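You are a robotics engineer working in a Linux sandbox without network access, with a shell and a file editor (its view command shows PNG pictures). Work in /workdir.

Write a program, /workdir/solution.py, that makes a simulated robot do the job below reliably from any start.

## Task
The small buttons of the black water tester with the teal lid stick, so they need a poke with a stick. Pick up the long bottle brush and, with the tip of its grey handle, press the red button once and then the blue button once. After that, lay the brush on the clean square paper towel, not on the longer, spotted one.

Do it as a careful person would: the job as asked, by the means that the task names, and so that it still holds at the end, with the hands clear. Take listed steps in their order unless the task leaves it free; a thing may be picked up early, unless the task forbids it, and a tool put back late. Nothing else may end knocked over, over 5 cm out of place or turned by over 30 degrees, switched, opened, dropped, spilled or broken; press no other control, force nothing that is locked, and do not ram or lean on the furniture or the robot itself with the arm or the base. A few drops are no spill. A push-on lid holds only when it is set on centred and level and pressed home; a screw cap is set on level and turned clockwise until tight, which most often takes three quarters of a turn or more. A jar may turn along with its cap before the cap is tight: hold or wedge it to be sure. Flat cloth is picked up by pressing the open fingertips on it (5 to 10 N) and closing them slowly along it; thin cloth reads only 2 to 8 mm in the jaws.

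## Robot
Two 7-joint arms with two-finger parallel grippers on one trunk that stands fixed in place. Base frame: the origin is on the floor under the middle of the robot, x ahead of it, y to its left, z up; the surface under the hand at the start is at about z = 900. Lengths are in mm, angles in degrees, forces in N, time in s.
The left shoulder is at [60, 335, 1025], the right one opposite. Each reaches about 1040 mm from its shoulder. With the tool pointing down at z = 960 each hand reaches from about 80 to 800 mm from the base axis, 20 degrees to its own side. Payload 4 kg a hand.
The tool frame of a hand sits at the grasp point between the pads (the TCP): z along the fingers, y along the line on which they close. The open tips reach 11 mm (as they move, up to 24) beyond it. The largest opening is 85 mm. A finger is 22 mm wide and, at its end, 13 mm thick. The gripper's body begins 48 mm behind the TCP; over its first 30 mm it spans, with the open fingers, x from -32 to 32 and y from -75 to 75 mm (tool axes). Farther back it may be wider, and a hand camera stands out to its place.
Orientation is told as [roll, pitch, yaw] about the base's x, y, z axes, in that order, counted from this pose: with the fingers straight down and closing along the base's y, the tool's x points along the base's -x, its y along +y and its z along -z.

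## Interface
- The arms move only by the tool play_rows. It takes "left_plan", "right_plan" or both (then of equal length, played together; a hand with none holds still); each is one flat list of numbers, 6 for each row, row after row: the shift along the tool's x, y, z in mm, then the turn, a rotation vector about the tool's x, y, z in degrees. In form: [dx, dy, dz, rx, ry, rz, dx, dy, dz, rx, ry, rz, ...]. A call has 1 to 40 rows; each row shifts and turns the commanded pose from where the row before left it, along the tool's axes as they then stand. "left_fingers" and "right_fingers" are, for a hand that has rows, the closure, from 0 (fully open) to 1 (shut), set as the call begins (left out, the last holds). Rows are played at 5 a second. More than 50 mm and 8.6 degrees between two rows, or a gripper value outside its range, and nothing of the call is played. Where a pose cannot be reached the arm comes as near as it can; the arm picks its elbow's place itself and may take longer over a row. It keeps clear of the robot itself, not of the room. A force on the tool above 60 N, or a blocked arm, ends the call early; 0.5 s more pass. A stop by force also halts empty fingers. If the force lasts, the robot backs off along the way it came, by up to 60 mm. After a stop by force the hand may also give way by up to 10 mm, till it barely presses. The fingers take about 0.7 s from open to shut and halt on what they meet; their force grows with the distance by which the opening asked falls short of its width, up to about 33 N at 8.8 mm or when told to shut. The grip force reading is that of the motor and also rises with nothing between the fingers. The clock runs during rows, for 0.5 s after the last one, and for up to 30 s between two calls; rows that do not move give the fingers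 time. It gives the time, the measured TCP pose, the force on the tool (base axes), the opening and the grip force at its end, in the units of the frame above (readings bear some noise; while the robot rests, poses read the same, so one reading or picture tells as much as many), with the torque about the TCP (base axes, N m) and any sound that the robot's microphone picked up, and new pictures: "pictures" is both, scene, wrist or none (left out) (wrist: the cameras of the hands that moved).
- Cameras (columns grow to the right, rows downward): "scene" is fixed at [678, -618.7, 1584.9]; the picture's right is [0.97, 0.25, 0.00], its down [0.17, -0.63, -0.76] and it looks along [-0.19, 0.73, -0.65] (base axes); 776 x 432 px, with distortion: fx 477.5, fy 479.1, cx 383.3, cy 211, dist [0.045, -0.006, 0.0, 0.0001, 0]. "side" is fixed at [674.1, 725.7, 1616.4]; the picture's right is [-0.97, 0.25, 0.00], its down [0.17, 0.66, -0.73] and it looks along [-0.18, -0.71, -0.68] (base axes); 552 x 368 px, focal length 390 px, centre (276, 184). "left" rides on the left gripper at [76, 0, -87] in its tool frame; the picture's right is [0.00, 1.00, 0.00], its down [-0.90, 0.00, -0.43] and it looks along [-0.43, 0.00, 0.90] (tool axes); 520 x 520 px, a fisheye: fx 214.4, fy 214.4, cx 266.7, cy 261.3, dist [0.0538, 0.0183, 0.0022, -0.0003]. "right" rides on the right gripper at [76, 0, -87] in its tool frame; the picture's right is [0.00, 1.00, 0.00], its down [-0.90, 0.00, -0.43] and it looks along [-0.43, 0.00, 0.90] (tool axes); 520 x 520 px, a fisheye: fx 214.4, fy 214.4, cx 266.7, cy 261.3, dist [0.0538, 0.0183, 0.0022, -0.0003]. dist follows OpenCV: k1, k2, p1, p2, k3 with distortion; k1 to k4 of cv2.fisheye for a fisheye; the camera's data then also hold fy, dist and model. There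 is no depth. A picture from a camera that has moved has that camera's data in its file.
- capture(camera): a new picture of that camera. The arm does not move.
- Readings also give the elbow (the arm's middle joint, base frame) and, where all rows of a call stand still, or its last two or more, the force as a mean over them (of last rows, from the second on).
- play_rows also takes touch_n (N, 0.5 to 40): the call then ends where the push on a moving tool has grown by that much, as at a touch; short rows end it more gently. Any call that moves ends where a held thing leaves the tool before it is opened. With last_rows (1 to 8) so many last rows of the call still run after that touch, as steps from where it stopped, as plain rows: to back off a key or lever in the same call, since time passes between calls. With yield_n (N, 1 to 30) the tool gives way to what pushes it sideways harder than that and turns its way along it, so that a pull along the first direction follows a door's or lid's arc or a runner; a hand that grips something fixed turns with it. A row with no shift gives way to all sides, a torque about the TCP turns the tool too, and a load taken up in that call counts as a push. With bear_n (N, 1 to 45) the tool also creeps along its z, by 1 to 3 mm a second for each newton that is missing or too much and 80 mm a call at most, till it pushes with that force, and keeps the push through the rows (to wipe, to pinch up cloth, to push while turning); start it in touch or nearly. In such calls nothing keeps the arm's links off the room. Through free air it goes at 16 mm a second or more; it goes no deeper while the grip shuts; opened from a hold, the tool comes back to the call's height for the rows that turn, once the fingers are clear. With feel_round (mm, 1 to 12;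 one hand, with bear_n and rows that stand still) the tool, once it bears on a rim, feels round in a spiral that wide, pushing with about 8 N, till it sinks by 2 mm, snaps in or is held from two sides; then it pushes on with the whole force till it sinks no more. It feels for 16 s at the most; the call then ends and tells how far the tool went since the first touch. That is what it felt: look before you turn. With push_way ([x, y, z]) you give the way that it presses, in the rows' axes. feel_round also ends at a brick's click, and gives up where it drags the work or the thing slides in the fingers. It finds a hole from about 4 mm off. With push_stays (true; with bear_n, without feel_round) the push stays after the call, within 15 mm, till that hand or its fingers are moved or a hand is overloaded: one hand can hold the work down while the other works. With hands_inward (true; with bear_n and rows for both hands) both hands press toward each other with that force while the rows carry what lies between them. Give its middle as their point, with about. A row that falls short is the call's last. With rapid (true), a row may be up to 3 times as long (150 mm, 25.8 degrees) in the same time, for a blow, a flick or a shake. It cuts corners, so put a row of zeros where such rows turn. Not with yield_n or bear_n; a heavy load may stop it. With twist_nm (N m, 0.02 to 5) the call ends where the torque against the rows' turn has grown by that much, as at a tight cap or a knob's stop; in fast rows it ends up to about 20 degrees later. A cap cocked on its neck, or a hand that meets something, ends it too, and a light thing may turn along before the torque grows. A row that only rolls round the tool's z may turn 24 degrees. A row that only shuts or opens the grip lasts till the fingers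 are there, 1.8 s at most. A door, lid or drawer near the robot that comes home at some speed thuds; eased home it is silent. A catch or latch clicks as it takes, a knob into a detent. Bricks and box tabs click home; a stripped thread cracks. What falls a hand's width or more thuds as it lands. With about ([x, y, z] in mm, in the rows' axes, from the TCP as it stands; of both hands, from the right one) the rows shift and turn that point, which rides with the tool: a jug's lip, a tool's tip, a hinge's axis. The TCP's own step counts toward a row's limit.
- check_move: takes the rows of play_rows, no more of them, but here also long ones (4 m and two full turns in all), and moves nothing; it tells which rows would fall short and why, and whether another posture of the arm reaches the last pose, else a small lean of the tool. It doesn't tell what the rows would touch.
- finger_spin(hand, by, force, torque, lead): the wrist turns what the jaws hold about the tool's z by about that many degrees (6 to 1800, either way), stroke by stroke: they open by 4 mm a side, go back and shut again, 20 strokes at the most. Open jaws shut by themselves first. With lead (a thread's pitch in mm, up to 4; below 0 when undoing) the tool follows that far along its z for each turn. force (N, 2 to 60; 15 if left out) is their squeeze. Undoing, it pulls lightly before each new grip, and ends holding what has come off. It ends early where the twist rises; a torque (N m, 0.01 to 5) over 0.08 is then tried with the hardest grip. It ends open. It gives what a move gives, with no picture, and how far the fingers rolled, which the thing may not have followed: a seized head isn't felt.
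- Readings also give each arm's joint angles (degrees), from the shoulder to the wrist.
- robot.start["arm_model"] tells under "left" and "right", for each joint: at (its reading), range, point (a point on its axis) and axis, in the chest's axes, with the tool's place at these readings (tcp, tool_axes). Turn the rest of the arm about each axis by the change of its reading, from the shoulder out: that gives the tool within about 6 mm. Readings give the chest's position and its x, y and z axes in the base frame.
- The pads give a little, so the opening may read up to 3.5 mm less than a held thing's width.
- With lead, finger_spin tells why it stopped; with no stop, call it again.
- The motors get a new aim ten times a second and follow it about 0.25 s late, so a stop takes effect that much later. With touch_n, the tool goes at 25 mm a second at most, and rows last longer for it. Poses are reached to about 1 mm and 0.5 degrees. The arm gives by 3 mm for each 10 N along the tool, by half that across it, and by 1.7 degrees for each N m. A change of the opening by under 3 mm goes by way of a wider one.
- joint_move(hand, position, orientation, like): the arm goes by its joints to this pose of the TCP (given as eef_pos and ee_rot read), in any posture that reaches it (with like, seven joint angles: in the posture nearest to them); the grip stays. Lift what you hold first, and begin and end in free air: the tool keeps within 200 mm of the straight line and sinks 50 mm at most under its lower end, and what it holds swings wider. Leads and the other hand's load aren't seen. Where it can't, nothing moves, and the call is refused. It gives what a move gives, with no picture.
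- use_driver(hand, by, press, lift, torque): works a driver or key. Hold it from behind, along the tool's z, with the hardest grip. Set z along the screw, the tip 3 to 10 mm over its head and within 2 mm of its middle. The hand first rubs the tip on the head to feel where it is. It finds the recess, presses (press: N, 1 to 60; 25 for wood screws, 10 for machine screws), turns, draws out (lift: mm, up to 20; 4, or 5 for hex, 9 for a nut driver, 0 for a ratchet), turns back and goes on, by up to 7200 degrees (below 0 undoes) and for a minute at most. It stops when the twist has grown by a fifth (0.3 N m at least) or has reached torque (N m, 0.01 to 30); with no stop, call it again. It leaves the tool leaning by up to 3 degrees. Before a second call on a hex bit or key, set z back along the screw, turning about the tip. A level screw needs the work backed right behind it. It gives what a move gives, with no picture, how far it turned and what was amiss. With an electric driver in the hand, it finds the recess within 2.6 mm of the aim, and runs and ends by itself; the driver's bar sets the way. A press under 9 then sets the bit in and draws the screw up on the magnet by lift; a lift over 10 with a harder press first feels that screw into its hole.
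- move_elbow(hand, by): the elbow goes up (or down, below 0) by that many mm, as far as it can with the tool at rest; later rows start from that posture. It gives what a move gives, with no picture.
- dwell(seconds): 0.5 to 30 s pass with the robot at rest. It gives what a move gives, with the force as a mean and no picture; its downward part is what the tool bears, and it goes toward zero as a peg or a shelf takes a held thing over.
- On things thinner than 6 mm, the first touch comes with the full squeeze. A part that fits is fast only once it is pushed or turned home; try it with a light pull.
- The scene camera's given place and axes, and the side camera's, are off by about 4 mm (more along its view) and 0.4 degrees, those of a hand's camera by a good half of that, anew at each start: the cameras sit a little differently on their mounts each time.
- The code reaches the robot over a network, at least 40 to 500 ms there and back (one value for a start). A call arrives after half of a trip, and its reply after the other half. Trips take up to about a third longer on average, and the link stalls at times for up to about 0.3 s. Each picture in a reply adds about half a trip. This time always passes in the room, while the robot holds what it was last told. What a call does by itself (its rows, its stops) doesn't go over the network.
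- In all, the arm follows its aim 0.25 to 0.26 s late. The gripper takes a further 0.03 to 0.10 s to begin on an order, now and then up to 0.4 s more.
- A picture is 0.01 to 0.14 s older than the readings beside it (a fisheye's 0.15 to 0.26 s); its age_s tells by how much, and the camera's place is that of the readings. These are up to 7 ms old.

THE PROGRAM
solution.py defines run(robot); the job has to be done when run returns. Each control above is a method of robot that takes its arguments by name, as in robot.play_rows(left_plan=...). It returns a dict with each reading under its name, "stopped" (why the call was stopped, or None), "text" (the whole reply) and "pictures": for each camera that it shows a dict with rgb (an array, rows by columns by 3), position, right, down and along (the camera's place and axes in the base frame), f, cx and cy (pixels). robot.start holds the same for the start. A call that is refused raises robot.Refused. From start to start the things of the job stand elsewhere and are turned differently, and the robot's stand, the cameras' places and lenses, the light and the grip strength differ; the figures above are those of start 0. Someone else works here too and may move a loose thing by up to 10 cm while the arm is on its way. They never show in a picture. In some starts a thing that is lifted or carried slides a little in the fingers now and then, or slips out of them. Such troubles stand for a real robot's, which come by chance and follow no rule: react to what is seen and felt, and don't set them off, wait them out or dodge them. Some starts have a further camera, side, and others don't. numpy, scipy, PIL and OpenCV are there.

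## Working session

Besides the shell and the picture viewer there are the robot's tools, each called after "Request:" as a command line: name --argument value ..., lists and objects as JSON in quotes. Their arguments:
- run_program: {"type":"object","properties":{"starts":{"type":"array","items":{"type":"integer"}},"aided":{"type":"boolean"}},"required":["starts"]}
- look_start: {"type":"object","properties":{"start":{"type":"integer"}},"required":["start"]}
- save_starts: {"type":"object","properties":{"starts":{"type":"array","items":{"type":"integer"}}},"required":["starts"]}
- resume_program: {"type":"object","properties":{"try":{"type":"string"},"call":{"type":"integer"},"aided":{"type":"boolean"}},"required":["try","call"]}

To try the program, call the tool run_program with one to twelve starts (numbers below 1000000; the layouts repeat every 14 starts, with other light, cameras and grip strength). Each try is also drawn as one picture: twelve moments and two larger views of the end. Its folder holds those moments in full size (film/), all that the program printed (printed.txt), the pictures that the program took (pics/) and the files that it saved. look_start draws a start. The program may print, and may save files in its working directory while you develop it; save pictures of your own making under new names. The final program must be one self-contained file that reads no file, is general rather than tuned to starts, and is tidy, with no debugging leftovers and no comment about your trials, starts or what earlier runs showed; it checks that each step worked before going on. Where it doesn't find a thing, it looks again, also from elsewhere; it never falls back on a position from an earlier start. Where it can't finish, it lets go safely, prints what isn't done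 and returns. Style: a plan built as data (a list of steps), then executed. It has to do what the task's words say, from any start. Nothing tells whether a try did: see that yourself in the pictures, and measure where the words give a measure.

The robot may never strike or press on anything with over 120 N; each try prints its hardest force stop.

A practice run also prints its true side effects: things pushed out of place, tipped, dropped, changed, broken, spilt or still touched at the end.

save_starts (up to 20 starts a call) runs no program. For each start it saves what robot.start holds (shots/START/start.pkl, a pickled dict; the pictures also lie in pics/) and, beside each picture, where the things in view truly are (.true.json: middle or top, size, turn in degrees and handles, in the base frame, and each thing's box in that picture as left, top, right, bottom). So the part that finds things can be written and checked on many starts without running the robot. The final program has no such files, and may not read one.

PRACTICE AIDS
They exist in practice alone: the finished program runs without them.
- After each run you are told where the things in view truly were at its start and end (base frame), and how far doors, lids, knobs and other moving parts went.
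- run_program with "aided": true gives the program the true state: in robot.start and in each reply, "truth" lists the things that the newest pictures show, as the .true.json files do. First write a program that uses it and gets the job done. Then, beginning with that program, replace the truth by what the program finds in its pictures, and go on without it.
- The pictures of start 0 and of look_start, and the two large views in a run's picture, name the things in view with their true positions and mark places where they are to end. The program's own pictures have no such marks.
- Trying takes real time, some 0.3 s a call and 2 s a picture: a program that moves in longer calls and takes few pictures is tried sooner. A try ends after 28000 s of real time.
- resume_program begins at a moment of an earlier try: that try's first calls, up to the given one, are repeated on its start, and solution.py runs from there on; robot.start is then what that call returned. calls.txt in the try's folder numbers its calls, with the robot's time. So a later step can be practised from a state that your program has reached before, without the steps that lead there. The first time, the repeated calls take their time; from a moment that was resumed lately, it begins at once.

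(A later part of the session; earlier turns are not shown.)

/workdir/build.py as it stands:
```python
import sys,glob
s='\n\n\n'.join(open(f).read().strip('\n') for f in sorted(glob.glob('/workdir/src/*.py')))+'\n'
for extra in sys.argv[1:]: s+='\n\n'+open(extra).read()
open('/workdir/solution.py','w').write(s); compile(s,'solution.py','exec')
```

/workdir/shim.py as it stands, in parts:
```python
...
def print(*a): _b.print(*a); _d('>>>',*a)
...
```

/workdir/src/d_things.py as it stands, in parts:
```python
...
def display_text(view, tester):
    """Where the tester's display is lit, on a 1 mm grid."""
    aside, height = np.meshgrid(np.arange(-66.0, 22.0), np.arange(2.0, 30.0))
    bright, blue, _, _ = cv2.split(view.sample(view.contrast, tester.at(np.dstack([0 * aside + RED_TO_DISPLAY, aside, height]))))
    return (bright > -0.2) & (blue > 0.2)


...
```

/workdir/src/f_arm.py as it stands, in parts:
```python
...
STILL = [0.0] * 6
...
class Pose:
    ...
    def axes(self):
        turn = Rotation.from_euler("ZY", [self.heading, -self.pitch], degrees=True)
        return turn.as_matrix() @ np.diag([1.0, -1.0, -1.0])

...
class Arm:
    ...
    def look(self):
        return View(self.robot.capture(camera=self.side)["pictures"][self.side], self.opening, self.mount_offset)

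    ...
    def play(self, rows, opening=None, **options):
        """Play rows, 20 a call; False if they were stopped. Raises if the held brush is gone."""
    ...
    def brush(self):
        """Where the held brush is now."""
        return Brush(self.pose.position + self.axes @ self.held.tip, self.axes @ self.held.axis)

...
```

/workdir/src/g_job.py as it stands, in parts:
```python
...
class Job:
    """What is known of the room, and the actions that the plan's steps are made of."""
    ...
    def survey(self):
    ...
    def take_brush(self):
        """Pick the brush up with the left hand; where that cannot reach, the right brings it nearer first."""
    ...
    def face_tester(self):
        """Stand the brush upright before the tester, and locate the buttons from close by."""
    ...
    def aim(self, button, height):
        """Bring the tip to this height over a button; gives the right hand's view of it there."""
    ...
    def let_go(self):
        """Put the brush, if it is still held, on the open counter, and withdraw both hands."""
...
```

Request:
run_program --starts '[20,21,22,23,24,25,26,27,28,29,30,31]' --aided true

```text
start 20: the program ran to its end; ended at 103 s after 51 calls; force stops 0; side effects: none; picture: runs/023_start20/film.png
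truly, at the start (base frame, mm): bottle brush middle [519.0, 183.0, 932.0], turned -21.0 degrees; power button middle [830.0, 105.0, 966.0], slid to -0.0 (shut 0.0, open 3.0); zero button middle [830.0, 148.0, 966.0], slid to -0.0 (shut 0.0, open 3.0); spare paper towel middle [500.0, 400.0, 900.0]; chlorine comparator middle [678.0, 504.0, 947.0], turned -96.0 degrees
truly, at the end (base frame, mm): bottle brush middle [501.0, 402.0, 933.0], turned -47.0 degrees; power button middle [830.0, 105.0, 966.0], slid to -0.0 (shut 0.0, open 3.0); zero button middle [830.0, 148.0, 966.0], slid to -0.0 (shut 0.0, open 3.0); spare paper towel middle [500.0, 400.0, 900.0]; chlorine tablet middle [656.0, -230.0, 911.0], turned -90.0 degrees; tablet tub middle [684.0, -230.0, 930.0], turned -90.0 degrees; chlorine tablet middle [684.0, -202.0, 911.0], turned -90.0 degrees; chlorine tablet middle [684.0, -258.0, 911.0], turned -90.0 degrees; chlorine tablet middle [712.0, -230.0, 911.0], turned -90.0 degrees; pool thermometer middle [704.0, -100.0, 907.0], turned -70.0 degrees
truly, parts that move: power button slides from 0 (shut) to 3 (open) mm: -0 at the start, -0 to -0 on the way, -0 at the end; zero button slides from 0 (shut) to 3 (open) mm: -0 at the start, -0 to -0 on the way, -0 at the end; read button slides from 0 (shut) to 3 (open) mm: -0 at the start, -0 to -0 on the way, -0 at the end; photometer lid turns from 0 (shut) to 88 (open) degrees: -0 at the start, -0 to -0 on the way, -0 at the end; left test bench cupboard door turns from 0 (shut) to 94 (open) degrees: 0 at the start, 0 to 0 on the way, 0 at the end
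Done: both buttons are pressed and the brush lies on the clean towel.

start 21: the program ran to its end; ended at 148 s after 74 calls; force stops 0; side effects: none; picture: runs/023_start21/film.png
truly, at the start (base frame, mm): bottle brush middle [543.0, 133.0, 932.0], turned 173.0 degrees; power button middle [830.0, 55.0, 966.0], slid to -0.0 (shut 0.0, open 3.0); zero button middle [830.0, 98.0, 966.0], slid to -0.0 (shut 0.0, open 3.0); spare paper towel middle [500.0, 350.0, 900.0]; chlorine comparator middle [678.0, 454.0, 947.0], turned -96.0 degrees; pool thermometer middle [730.0, -178.0, 907.0], turned -70.0 degrees
truly, at the end (base frame, mm): bottle brush middle [505.0, 351.0, 928.0], turned -54.0 degrees; power button middle [830.0, 55.0, 966.0], slid to -0.0 (shut 0.0, open 3.0); zero button middle [830.0, 98.0, 966.0], slid to -0.0 (shut 0.0, open 3.0); spare paper towel middle [500.0, 350.0, 900.0]; chlorine tablet middle [682.0, -308.0, 911.0], turned -90.0 degrees; chlorine tablet middle [710.0, -280.0, 911.0], turned -90.0 degrees; tablet tub middle [710.0, -308.0, 930.0], turned -90.0 degrees; pool thermometer middle [730.0, -178.0, 907.0], turned -70.0 degrees; chlorine tablet middle [710.0, -336.0, 911.0], turned -90.0 degrees
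truly, parts that move: power button slides from 0 (shut) to 3 (open) mm: -0 at the start, -0 to -0 on the way, -0 at the end; zero button slides from 0 (shut) to 3 (open) mm: -0 at the start, -0 to -0 on the way, -0 at the end; read button slides from 0 (shut) to 3 (open) mm: -0 at the start, -0 to -0 on the way, -0 at the end; photometer lid turns from 0 (shut) to 88 (open) degrees: -0 at the start, -0 to -0 on the way, -0 at the end; left test bench cupboard door turns from 0 (shut) to 94 (open) degrees: 0 at the start, 0 to 0 on the way, 0 at the end
Setback: the brush slipped out of the fingers.
Done: both buttons are pressed and the brush lies on the clean towel.

start 22: the program ran to its end; ended at 112 s after 51 calls; force stops 0; side effects: none; picture: runs/023_start22/film.png
truly, at the start (base frame, mm): bottle brush middle [570.0, 185.0, 932.0], turned 11.0 degrees; power button middle [880.0, 105.0, 966.0], slid to -0.0 (shut 0.0, open 3.0); zero button middle [880.0, 148.0, 966.0], slid to -0.0 (shut 0.0, open 3.0); spare paper towel middle [550.0, 400.0, 900.0]
truly, at the end (base frame, mm): bottle brush middle [552.0, 400.0, 933.0], turned -46.0 degrees; power button middle [880.0, 105.0, 966.0], slid to -0.0 (shut 0.0, open 3.0); zero button middle [880.0, 148.0, 966.0], slid to -0.0 (shut 0.0, open 3.0); spare paper towel middle [550.0, 400.0, 900.0]; chlorine tablet middle [732.0, -188.0, 911.0], turned -90.0 degrees
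truly, parts that move: power button slides from 0 (shut) to 3 (open) mm: -0 at the start, -0 to -0 on the way, -0 at the end; zero button slides from 0 (shut) to 3 (open) mm: -0 at the start, -0 to -0 on the way, -0 at the end; read button slides from 0 (shut) to 3 (open) mm: -0 at the start, -0 to -0 on the way, -0 at the end; photometer lid turns from 0 (shut) to 88 (open) degrees: -0 at the start, -0 to -0 on the way, -0 at the end; top right test bench drawer slides from 0 (shut) to 655 (open) mm: 0 at the start, 0 to 0 on the way, 0 at the end; right test bench cupboard door turns from 0 (shut) to 94 (open) degrees: 0 at the start, 0 to 0 on the way, 0 at the end; left test bench cupboard door turns from 0 (shut) to 94 (open) degrees: 0 at the start, 0 to 0 on the way, 0 at the end
Done: both buttons are pressed and the brush lies on the clean towel.

start 23: the program ran to its end; ended at 123 s after 54 calls; force stops 0; side effects: none; picture: runs/023_start23/film.png
truly, at the start (base frame, mm): bottle brush middle [469.0, -58.0, 932.0], turned 102.0 degrees; power button middle [780.0, 105.0, 966.0], slid to -0.0 (shut 0.0, open 3.0); zero button middle [780.0, 148.0, 966.0], slid to -0.0 (shut 0.0, open 3.0); spare paper towel middle [450.0, 400.0, 900.0]; pool thermometer middle [637.0, -100.0, 907.0], turned -70.0 degrees; chlorine tablet middle [617.0, -202.0, 911.0], turned -90.0 degrees; chlorine tablet middle [589.0, -230.0, 911.0], turned -90.0 degrees; tablet tub middle [617.0, -230.0, 930.0], turned -90.0 degrees; chlorine tablet middle [617.0, -258.0, 911.0], turned -90.0 degrees; spare sample bottle cap middle [757.0, -220.0, 1023.0], turned -84.0 degrees; read button middle [780.0, 55.0, 966.0], slid to -0.0 (shut 0.0, open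 3.0); spare sample bottle middle [757.0, -220.0, 964.0], turned -84.0 degrees; top right test bench drawer middle [651.0, -113.0, 769.0], slid to 0.0 (shut 0.0, open 655.0); chlorine comparator middle [628.0, 504.0, 947.0], turned -96.0 degrees; yellow dropper cap middle [740.0, 390.0, 971.0], turned -85.0 degrees
truly, at the end (base frame, mm): bottle brush middle [448.0, 403.0, 933.0], turned -47.0 degrees; power button middle [780.0, 105.0, 966.0], slid to -0.0 (shut 0.0, open 3.0); zero button middle [780.0, 148.0, 966.0], slid to -0.0 (shut 0.0, open 3.0); spare paper towel middle [450.0, 400.0, 900.0]; chlorine tablet middle [589.0, -230.0, 911.0], turned -90.0 degrees; tablet tub middle [617.0, -230.0, 930.0], turned -90.0 degrees; chlorine tablet middle [617.0, -202.0, 911.0], turned -90.0 degrees; chlorine tablet middle [617.0, -258.0, 911.0], turned -90.0 degrees; chlorine tablet middle [645.0, -230.0, 911.0], turned -90.0 degrees; pool thermometer middle [637.0, -100.0, 907.0], turned -70.0 degrees; spare sample bottle cap middle [757.0, -220.0, 1023.0], turned -84.0 degrees; spare sample bottle middle [757.0, -220.0, 964.0], turned -84.0 degrees
truly, parts that move: power button slides from 0 (shut) to 3 (open) mm: -0 at the start, -0 to -0 on the way, -0 at the end; zero button slides from 0 (shut) to 3 (open) mm: -0 at the start, -0 to -0 on the way, -0 at the end; read button slides from 0 (shut) to 3 (open) mm: -0 at the start, -0 to -0 on the way, -0 at the end; top right test bench drawer slides from 0 (shut) to 655 (open) mm: 0 at the start, 0 to 0 on the way, 0 at the end; photometer lid turns from 0 (shut) to 88 (open) degrees: -0 at the start, -0 to -0 on the way, -0 at the end; left test bench cupboard door turns from 0 (shut) to 94 (open)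 degrees: 0 at the start, 0 to 0 on the way, 0 at the end
The red button clicked, but the display did not change.
The blue button clicked, but the display did not change.
Done: both buttons are pressed and the brush lies on the clean towel.

start 24: the program ran to its end; ended at 109 s after 49 calls; force stops 0; side effects: none; picture: runs/023_start24/film.png
truly, at the start (base frame, mm): bottle brush middle [410.0, 12.0, 932.0], turned -84.0 degrees; power button middle [780.0, 55.0, 966.0], slid to -0.0 (shut 0.0, open 3.0); zero button middle [780.0, 98.0, 966.0], slid to -0.0 (shut 0.0, open 3.0); spare paper towel middle [450.0, 350.0, 900.0]; chlorine comparator middle [628.0, 454.0, 947.0], turned -96.0 degrees; yellow dropper cap middle [740.0, 340.0, 971.0], turned -85.0 degrees; yellow dropper cap middle [740.0, 410.0, 971.0], turned -82.0 degrees; red dropper cap middle [740.0, 480.0, 971.0], turned -79.0 degrees; dpd dye dropper middle [740.0, 340.0, 940.0], turned -85.0 degrees; dpd buffer dropper middle [740.0, 410.0, 940.0], turned -82.0 degrees; phenol red dropper middle [740.0, 480.0, 940.0], turned -79.0 degrees
truly, at the end (base frame, mm): bottle brush middle [454.0, 354.0, 933.0], turned -47.0 degrees; power button middle [780.0, 55.0, 966.0], slid to -0.0 (shut 0.0, open 3.0); zero button middle [780.0, 98.0, 966.0], slid to -0.0 (shut 0.0, open 3.0); spare paper towel middle [450.0, 350.0, 900.0]; chlorine comparator middle [628.0, 454.0, 947.0], turned -96.0 degrees; tablet tub middle [723.0, -280.0, 930.0], turned -90.0 degrees; chlorine tablet middle [723.0, -252.0, 911.0], turned -90.0 degrees; yellow dropper cap middle [740.0, 340.0, 971.0], turned -85.0 degrees
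truly, parts that move: power button slides from 0 (shut) to 3 (open) mm: -0 at the start, -0 to -0 on the way, -0 at the end; zero button slides from 0 (shut) to 3 (open) mm: -0 at the start, -0 to -0 on the way, -0 at the end; read button slides from 0 (shut) to 3 (open) mm: -0 at the start, -0 to -0 on the way, -0 at the end; photometer lid turns from 0 (shut) to 88 (open) degrees: -0 at the start, -0 to -0 on the way, -0 at the end; left test bench cupboard door turns from 0 (shut) to 94 (open) degrees: 0 at the start, 0 to 0 on the way, 0 at the end
The red button clicked, but the display did not change.
The blue button clicked, but the display did not change.
Done: both buttons are pressed and the brush lies on the clean towel.

start 25: the program ran to its end; ended at 139 s after 70 calls; force stops 0; side effects: none; picture: runs/023_start25/film.png
truly, at the start (base frame, mm): bottle brush middle [518.0, -93.0, 932.0], turned -162.0 degrees; power button middle [830.0, 55.0, 966.0], slid to -0.0 (shut 0.0, open 3.0); zero button middle [830.0, 98.0, 966.0], slid to -0.0 (shut 0.0, open 3.0); spare paper towel middle [500.0, 350.0, 900.0]; chlorine comparator middle [678.0, 454.0, 947.0], turned -96.0 degrees
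truly, at the end (base frame, mm): bottle brush middle [502.0, 354.0, 933.0], turned -47.0 degrees; power button middle [830.0, 55.0, 966.0], slid to -0.0 (shut 0.0, open 3.0); zero button middle [830.0, 98.0, 966.0], slid to -0.0 (shut 0.0, open 3.0); spare paper towel middle [500.0, 350.0, 900.0]
truly, parts that move: power button slides from 0 (shut) to 3 (open) mm: -0 at the start, -0 to -0 on the way, -0 at the end; zero button slides from 0 (shut) to 3 (open) mm: -0 at the start, -0 to -0 on the way, -0 at the end; read button slides from 0 (shut) to 3 (open) mm: -0 at the start, -0 to -0 on the way, -0 at the end; photometer lid turns from 0 (shut) to 88 (open) degrees: -0 at the start, -0 to -0 on the way, -0 at the end; left test bench cupboard door turns from 0 (shut) to 94 (open) degrees: 0 at the start, 0 to 0 on the way, 0 at the end
Setback: the brush is not where it was seen.
Done: both buttons are pressed and the brush lies on the clean towel.

start 26: the program ran to its end; ended at 155 s after 83 calls; force stops 0; side effects: none; picture: runs/023_start26/film.png
truly, at the start (base frame, mm): bottle brush middle [652.0, 56.0, 932.0], turned -7.0 degrees; power button middle [880.0, 55.0, 966.0], slid to -0.0 (shut 0.0, open 3.0); zero button middle [880.0, 98.0, 966.0], slid to -0.0 (shut 0.0, open 3.0); spare paper towel middle [550.0, 350.0, 900.0]; pool thermometer middle [713.0, -150.0, 907.0], turned -70.0 degrees; chlorine tablet middle [665.0, -280.0, 911.0], turned -90.0 degrees; tablet tub middle [693.0, -280.0, 930.0], turned -90.0 degrees
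truly, at the end (base frame, mm): bottle brush middle [553.0, 353.0, 933.0], turned -46.0 degrees; power button middle [880.0, 55.0, 966.0], slid to -0.0 (shut 0.0, open 3.0); zero button middle [880.0, 98.0, 966.0], slid to -0.0 (shut 0.0, open 3.0); spare paper towel middle [550.0, 350.0, 900.0]; chlorine tablet middle [665.0, -280.0, 911.0], turned -90.0 degrees; tablet tub middle [693.0, -280.0, 930.0], turned -90.0 degrees; chlorine tablet middle [693.0, -252.0, 911.0], turned -90.0 degrees; chlorine tablet middle [693.0, -308.0, 911.0], turned -90.0 degrees; pool thermometer middle [713.0, -150.0, 907.0], turned -70.0 degrees; chlorine tablet middle [721.0, -280.0, 911.0], turned -90.0 degrees
truly, parts that move: power button slides from 0 (shut) to 3 (open) mm: -0 at the start, -0 to -0 on the way, -0 at the end; zero button slides from 0 (shut) to 3 (open) mm: -0 at the start, -0 to -0 on the way, -0 at the end; read button slides from 0 (shut) to 3 (open) mm: -0 at the start, -0 to -0 on the way, -0 at the end; photometer lid turns from 0 (shut) to 88 (open) degrees: -0 at the start, -0 to -0 on the way, -0 at the end; top right test bench drawer slides from 0 (shut) to 655 (open) mm: 0 at the start, 0 to 0 on the way, 0 at the end; left test bench cupboard door turns from 0 (shut) to 94 (open) degrees: 0 at the start, 0 to 0 on the way, 0 at the end
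Setback: the brush is not where it was seen.
Setback: the left arm did not get to its goal.
The red button clicked, but the display did not change.
The blue button clicked, but the display did not change.
Done: both buttons are pressed and the brush lies on the clean towel.

start 27: the program ran to its end; ended at 132 s after 51 calls; force stops 0; side effects: none; picture: runs/023_start27/film.png
truly, at the start (base frame, mm): bottle brush middle [583.0, -4.0, 932.0], turned -168.0 degrees; power button middle [830.0, 105.0, 966.0], slid to -0.0 (shut 0.0, open 3.0); zero button middle [830.0, 148.0, 966.0], slid to -0.0 (shut 0.0, open 3.0); spare paper towel middle [500.0, 400.0, 900.0]; chlorine comparator middle [678.0, 504.0, 947.0], turned -96.0 degrees; yellow dropper cap middle [790.0, 390.0, 971.0], turned -85.0 degrees; chlorine tablet middle [710.0, -296.0, 911.0], turned -90.0 degrees; yellow dropper cap middle [790.0, 460.0, 971.0], turned -82.0 degrees; chlorine tablet middle [682.0, -268.0, 911.0], turned -90.0 degrees; dpd dye dropper middle [790.0, 390.0, 940.0], turned -85.0 degrees; tablet tub middle [710.0, -268.0, 930.0], turned -90.0 degrees; dpd buffer dropper middle [790.0, 460.0, 940.0], turned -82.0 degrees; red dropper cap middle [790.0, 530.0, 971.0], turned -79.0 degrees
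truly, at the end (base frame, mm): bottle brush middle [500.0, 401.0, 933.0], turned -47.0 degrees; power button middle [830.0, 105.0, 966.0], slid to -0.0 (shut 0.0, open 3.0); zero button middle [830.0, 148.0, 966.0], slid to -0.0 (shut 0.0, open 3.0); spare paper towel middle [500.0, 400.0, 900.0]; chlorine tablet middle [682.0, -268.0, 911.0], turned -90.0 degrees; tablet tub middle [710.0, -268.0, 930.0], turned -90.0 degrees; chlorine tablet middle [710.0, -240.0, 911.0], turned -90.0 degrees; chlorine tablet middle [710.0, -296.0, 911.0], turned -90.0 degrees; pool thermometer middle [730.0, -138.0, 907.0], turned -70.0 degrees
truly, parts that move: power button slides from 0 (shut) to 3 (open) mm: -0 at the start, -0 to -0 on the way, -0 at the end; zero button slides from 0 (shut) to 3 (open) mm: -0 at the start, -0 to -0 on the way, -0 at the end; read button slides from 0 (shut) to 3 (open) mm: -0 at the start, -0 to -0 on the way, -0 at the end; photometer lid turns from 0 (shut) to 88 (open) degrees: -0 at the start, -0 to -0 on the way, 0 at the end; left test bench cupboard door turns from 0 (shut) to 94 (open) degrees: 0 at the start, 0 to 0 on the way, 0 at the end
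Done: both buttons are pressed and the brush lies on the clean towel.

start 28: the program ran to its end; ended at 126 s after 52 calls; force stops 0; side effects: none; picture: runs/023_start28/film.png
truly, at the start (base frame, mm): bottle brush middle [493.0, -115.0, 932.0], turned 119.0 degrees; power button middle [830.0, 105.0, 966.0], slid to -0.0 (shut 0.0, open 3.0); zero button middle [830.0, 148.0, 966.0], slid to -0.0 (shut 0.0, open 3.0); spare paper towel middle [500.0, 400.0, 900.0]
truly, at the end (base frame, mm): bottle brush middle [501.0, 402.0, 933.0], turned -47.0 degrees; power button middle [830.0, 105.0, 966.0], slid to -0.0 (shut 0.0, open 3.0); zero button middle [830.0, 148.0, 966.0], slid to -0.0 (shut 0.0, open 3.0); spare paper towel middle [500.0, 399.0, 900.0]; chlorine tablet middle [682.0, -286.0, 911.0], turned -90.0 degrees; tablet tub middle [710.0, -286.0, 930.0], turned -90.0 degrees; chlorine tablet middle [710.0, -258.0, 911.0], turned -90.0 degrees; chlorine tablet middle [710.0, -314.0, 911.0], turned -90.0 degrees; pool thermometer middle [730.0, -156.0, 907.0], turned -70.0 degrees
truly, parts that move: power button slides from 0 (shut) to 3 (open) mm: -0 at the start, -0 to -0 on the way, -0 at the end; zero button slides from 0 (shut) to 3 (open) mm: -0 at the start, -0 to -0 on the way, -0 at the end; read button slides from 0 (shut) to 3 (open) mm: -0 at the start, -0 to -0 on the way, -0 at the end; photometer lid turns from 0 (shut) to 88 (open) degrees: -0 at the start, -0 to -0 on the way, -0 at the end; left test bench cupboard door turns from 0 (shut) to 94 (open) degrees: 0 at the start, 0 to 0 on the way, 0 at the end
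Done: both buttons are pressed and the brush lies on the clean towel.

start 29: the program ran to its end; ended at 111 s after 51 calls; force stops 0; side effects: none; picture: runs/023_start29/film.png
truly, at the start (base frame, mm): bottle brush middle [490.0, 163.0, 932.0], turned 175.0 degrees; power button middle [830.0, 105.0, 966.0], slid to -0.0 (shut 0.0, open 3.0); zero button middle [830.0, 148.0, 966.0], slid to -0.0 (shut 0.0, open 3.0); spare paper towel middle [500.0, 400.0, 900.0]; chlorine comparator middle [678.0, 504.0, 947.0], turned -96.0 degrees
truly, at the end (base frame, mm): bottle brush middle [501.0, 402.0, 933.0], turned -47.0 degrees; power button middle [830.0, 105.0, 966.0], slid to -0.0 (shut 0.0, open 3.0); zero button middle [830.0, 148.0, 966.0], slid to -0.0 (shut 0.0, open 3.0); spare paper towel middle [500.0, 400.0, 900.0]
truly, parts that move: power button slides from 0 (shut) to 3 (open) mm: -0 at the start, -0 to -0 on the way, -0 at the end; zero button slides from 0 (shut) to 3 (open) mm: -0 at the start, -0 to -0 on the way, -0 at the end; read button slides from 0 (shut) to 3 (open) mm: -0 at the start, -0 to -0 on the way, -0 at the end; photometer lid turns from 0 (shut) to 88 (open) degrees: -0 at the start, -0 to -0 on the way, -0 at the end; left test bench cupboard door turns from 0 (shut) to 94 (open) degrees: 0 at the start, 0 to 0 on the way, 0 at the end
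Done: both buttons are pressed and the brush lies on the clean towel.

start 30: the program ran to its end; ended at 199 s after 94 calls; force stops 0; side effects: none; picture: runs/023_start30/film.png
truly, at the start (base frame, mm): bottle brush middle [568.0, -117.0, 932.0], turned 83.0 degrees; power button middle [880.0, 55.0, 966.0], slid to -0.0 (shut 0.0, open 3.0); zero button middle [880.0, 98.0, 966.0], slid to -0.0 (shut 0.0, open 3.0); spare paper towel middle [550.0, 350.0, 900.0]; pool thermometer middle [780.0, -203.0, 907.0], turned -70.0 degrees; chlorine tablet middle [732.0, -333.0, 911.0], turned -90.0 degrees; chlorine tablet middle [760.0, -305.0, 911.0], turned -90.0 degrees; tablet tub middle [760.0, -333.0, 930.0], turned -90.0 degrees
truly, at the end (base frame, mm): bottle brush middle [553.0, 356.0, 932.0], turned -52.0 degrees; power button middle [880.0, 55.0, 966.0], slid to -0.0 (shut 0.0, open 3.0); zero button middle [880.0, 98.0, 966.0], slid to -0.0 (shut 0.0, open 3.0); spare paper towel middle [550.0, 350.0, 900.0]
truly, parts that move: power button slides from 0 (shut) to 3 (open) mm: -0 at the start, -0 to -0 on the way, -0 at the end; zero button slides from 0 (shut) to 3 (open) mm: -0 at the start, -0 to -0 on the way, -0 at the end; top right test bench drawer slides from 0 (shut) to 655 (open) mm: 0 at the start, 0 to 0 on the way, 0 at the end; read button slides from 0 (shut) to 3 (open) mm: -0 at the start, -0 to -0 on the way, -0 at the end; second right test bench drawer slides from 0 (shut) to 655 (open) mm: 0 at the start, 0 to 0 on the way, 0 at the end; photometer lid turns from 0 (shut) to 88 (open) degrees: -0 at the start, -0 to -0 on the way, -0 at the end; left test bench cupboard door turns from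 0 (shut) to 94 (open) degrees: 0 at the start, 0 to 0 on the way, 0 at the end
Setback: the brush is not where it was seen.
Setback: the brush is out of reach.
The red button clicked, but the display did not change.
The blue button clicked, but the display did not change.
Done: both buttons are pressed and the brush lies on the clean towel.

start 31: the program ran to its end; ended at 128 s after 53 calls; force stops 0; side effects: none; picture: runs/023_start31/film.png
truly, at the start (base frame, mm): bottle brush middle [589.0, 140.0, 932.0], turned -159.0 degrees; power button middle [830.0, 55.0, 966.0], slid to -0.0 (shut 0.0, open 3.0); zero button middle [830.0, 98.0, 966.0], slid to -0.0 (shut 0.0, open 3.0); spare paper towel middle [500.0, 350.0, 900.0]; chlorine comparator middle [678.0, 454.0, 947.0], turned -96.0 degrees; yellow dropper cap middle [790.0, 340.0, 971.0], turned -85.0 degrees
truly, at the end (base frame, mm): bottle brush middle [503.0, 349.0, 933.0], turned -47.0 degrees; power button middle [830.0, 55.0, 966.0], slid to -0.0 (shut 0.0, open 3.0); zero button middle [830.0, 98.0, 966.0], slid to -0.0 (shut 0.0, open 3.0); spare paper towel middle [500.0, 350.0, 900.0]; chlorine tablet middle [682.0, -341.0, 911.0], turned -90.0 degrees; chlorine tablet middle [710.0, -313.0, 911.0], turned -90.0 degrees; tablet tub middle [710.0, -341.0, 930.0], turned -90.0 degrees; pool thermometer middle [730.0, -211.0, 907.0], turned -70.0 degrees
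truly, parts that move: power button slides from 0 (shut) to 3 (open) mm: -0 at the start, -0 to -0 on the way, -0 at the end; zero button slides from 0 (shut) to 3 (open) mm: -0 at the start, -0 to -0 on the way, -0 at the end; read button slides from 0 (shut) to 3 (open) mm: -0 at the start, -0 to -0 on the way, -0 at the end; photometer lid turns from 0 (shut) to 88 (open) degrees: -0 at the start, -0 to -0 on the way, 0 at the end; left test bench cupboard door turns from 0 (shut) to 94 (open) degrees: 0 at the start, 0 to 0 on the way, 0 at the end
Done: both buttons are pressed and the brush lies on the clean towel.
```

```bash
cd /workdir; cat > x1.py <<'E'
MODES={'d12/1':(12,1,42),'d17/2':(17,2,42),'d17/1':(17,1,42),'d23/2':(23,2,42)}
def run(robot):
    job=Job(robot); res={k:'' for k in MODES}; F={k:[] for k in MODES}
    for _ in range(4):
        try: job.survey(); job.take_brush(); job.face_tester(); job.aim('red',30.); break
        except Setback as e: job.let_go()
    L=job.left; lit=lambda v:int(display_text(v,job.tester).sum()>60)
    try:
        s=lit(job.aim('red',5.))
        for i in range(10):
            for k,(d,n,up) in MODES.items():
                u=np.r_[L.axes[2],0,0,0]; st=L.brush.tip[2]-job.tester.origin[2]+d; c0=L.clicks
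                L.play([-st/n*u]*n+[STILL]*2); c1=L.clicks; a=lit(job.right.look()); F[k].append(robot.dwell(seconds=.5)['left_force'][2] if i==0 else np.nan)
                L.play([up*u]); b=lit(job.aim('red',5.)); c2=L.clicks
                res[k]+=('.' if a!=s else 'P')+('' if b==a else 'R')+('' if (c1-c0,c2-c1)==(1,0) else f'[{c1-c0}{c2-c1}]'); s=b
    except Setback as e: print(e)
    print(' '.join(f'{k} {res[k]} F{np.nanmax(F[k]+[0]):.0f}' for k in res),'w',L.opening)
E
python build.py x1.py; grep -h "ERR" runs/023_*/dev.txt | grep fit_held | sed 's/.*ERR//' | tr -d '[]' | awk '{print $1,$2,$3,$4}' | python -c "
import sys,numpy as np
a=np.loadtxt(sys.stdin); print(len(a)); print(np.percentile(a,[0,5,50,95,100],axis=0).round(1))"; grep -B8 -A3 "did not get\|out of reach" runs/023_*/dev.txt | cut -c1-230 | sed 's/runs.023_//'
```

```text
57
[[-3.6 -2.1 -2.1  0.4]
 [-2.7 -1.3 -1.6  0.5]
 [-1.  -0.6 -0.1  1. ]
 [ 1.6  3.7  1.9  4.4]
 [ 2.3  4.8  2.4  5.1]]
start26/dev.txt-    #13 find_tester score 0.00 at [879.4  55.1 969. ] hd 0.4 ERR [-0.6  0.1  0. ] (2.4s)
start26/dev.txt-    #13 find_towel score 0.91 at [549.7 349.8 900. ] hd -3.0 ERR [-0.3 -0.2  0. ] (0.3s)
start26/dev.txt-    #13 spot_brush score 2.90 tip [492.9 161.  908.7] hd -5 ERR [ 8.4 -1.7  0.3] 1.0 (1.4s)
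start26/dev.txt-[57.8] take_brush play_ r n=9 p=[ 331 -481 1201] F=[-1.0, 0.2, 0.1] w=85.0 q=[ 54 -47  60  94   5  82  53] e=[-115 -580 1316]  
start26/dev.txt-    check every row is in reach
start26/dev.txt-[60.6] take_brush.pick_up play_ l n=8 p=[ 600  154 1055] F=[-0.2, -0.1, -0.1] w=85.3 q=[ 12  54 -21  23  12 117 -18] e=[ 392  264 1277]  
start26/dev.txt-    #14 fit_lying score 0.88 tip [483.3 165.2 908.7] hd -7 shift [-9.6  4.1  0. ] 2.0 ERR [-1.2  2.4  0.3] 1.0 (0.2s)
start26/dev.txt-[62.4] take_brush.pick_up play_ l n=6 p=[ 600  154 1055] F=[-0.2, 0.3, -0.2] w=63.4 q=[ 12  54 -21  23  12 117 -18] e=[ 393  264 1276]  
start26/dev.txt:>>> Setback: the left arm did not get to its goal.
start26/dev.txt-[63.5] let_go play_ l n=3 p=[ 599  154 1061] F=[0.1, 0.6, 0.5] w=63.4 q=[ 15  53  -8  23   3 118 -15] e=[ 381  249 1281]  
start26/dev.txt-[64.5] let_go play_ r n=2 p=[ 331 -481 1202] F=[0.2, -0.9, 0.1] w=85.0 q=[ 53 -47  59  94   5  82  53] e=[-114 -577 1313]  
start26/dev.txt-[68.9] survey joint l n=0 p=[ 370  200 1170] F=[-0.2, 0.4, -0.4] w=63.4 q=[  8 -16 -20 103   9  66 -31] e=[ -57  353 1430]  
--
start30/dev.txt-    #16 fit_lying score 0.85 tip [ 585.9 -265.9  908.7] hd 63 shift [-0.5  0.3  0. ] 0.5 ERR [-4.4 -0.6  4.4] 5.1 (0.3s)
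start30/dev.txt-[85.2] take_brush.pick_up play_ r n=5 p=[ 618 -204  928] F=[0.0, 1.1, 0.3] w=24.4 q=[ 37  51  49  62 -29  84  68] e=[ 328 -139 1283]  
start30/dev.txt-[86.7] take_brush.pick_up play_ r n=4 p=[ 618 -206  958] F=[0.1, 0.2, -0.2] w=24.4 q=[ 36  49  49  59 -28  88  67] e=[ 325 -150 1293]  
start30/dev.txt-[88.7] take_brush.set_down play_ r n=6 p=[589 -90 962] F=[0.3, 0.1, -0.9] w=24.4 q=[ 45  51  48  53 -29  93  55] e=[ 300 -102 1282]  
start30/dev.txt-[92.7] take_brush.set_down play_ r n=16 p=[591 -91 928] F=[-0.7, 0.0, 0.7] w=24.4 q=[ 46  53  49  57 -30  88  56] e=[ 302  -92 1272]  stopped in row 16 (right hand): the force on the tool changed by as muc
start30/dev.txt-[94.7] take_brush.set_down play_ r n=5 p=[591 -91 928] F=[0.8, 0.7, 0.0] w=47.2 q=[ 46  53  49  57 -30  88  56] e=[ 302  -92 1272]  
start30/dev.txt-[97.1] take_brush.set_down play_ r n=8 p=[ 508 -129 1109] F=[0.1, 0.5, 0.4] w=47.2 q=[ 51  35  52  56 -21 104  55] e=[ 221 -143 1369]  
start30/dev.txt-[100.2] take_brush play_ r n=12 p=[ 329 -479 1201] F=[-0.4, 0.4, -0.5] w=47.2 q=[ 45 -38  66  95  -6  82  67] e=[-112 -519 1361]  
start30/dev.txt:>>> Setback: the brush is out of reach.
start30/dev.txt-[101.4] let_go play_ l n=2 p=[ 330  521 1200] F=[0.0, 0.7, 0.0] w=85.5 q=[ 61 -55  57  89  15  88  47] e=[-101  632 1269]  
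start30/dev.txt-[102.6] let_go play_ r n=2 p=[ 329 -478 1201] F=[-0.5, 0.3, -0.2] w=47.2 q=[ 45 -38  66  95  -6  82  66] e=[-112 -519 1363]  
start30/dev.txt-[107.4] survey joint r n=0 p=[ 370 -200 1170] F=[0.3, 0.0, -1.0] w=47.2 q=[ 21 -18  -5 106   5  63 -12] e=[ -60 -383 1422]  
```

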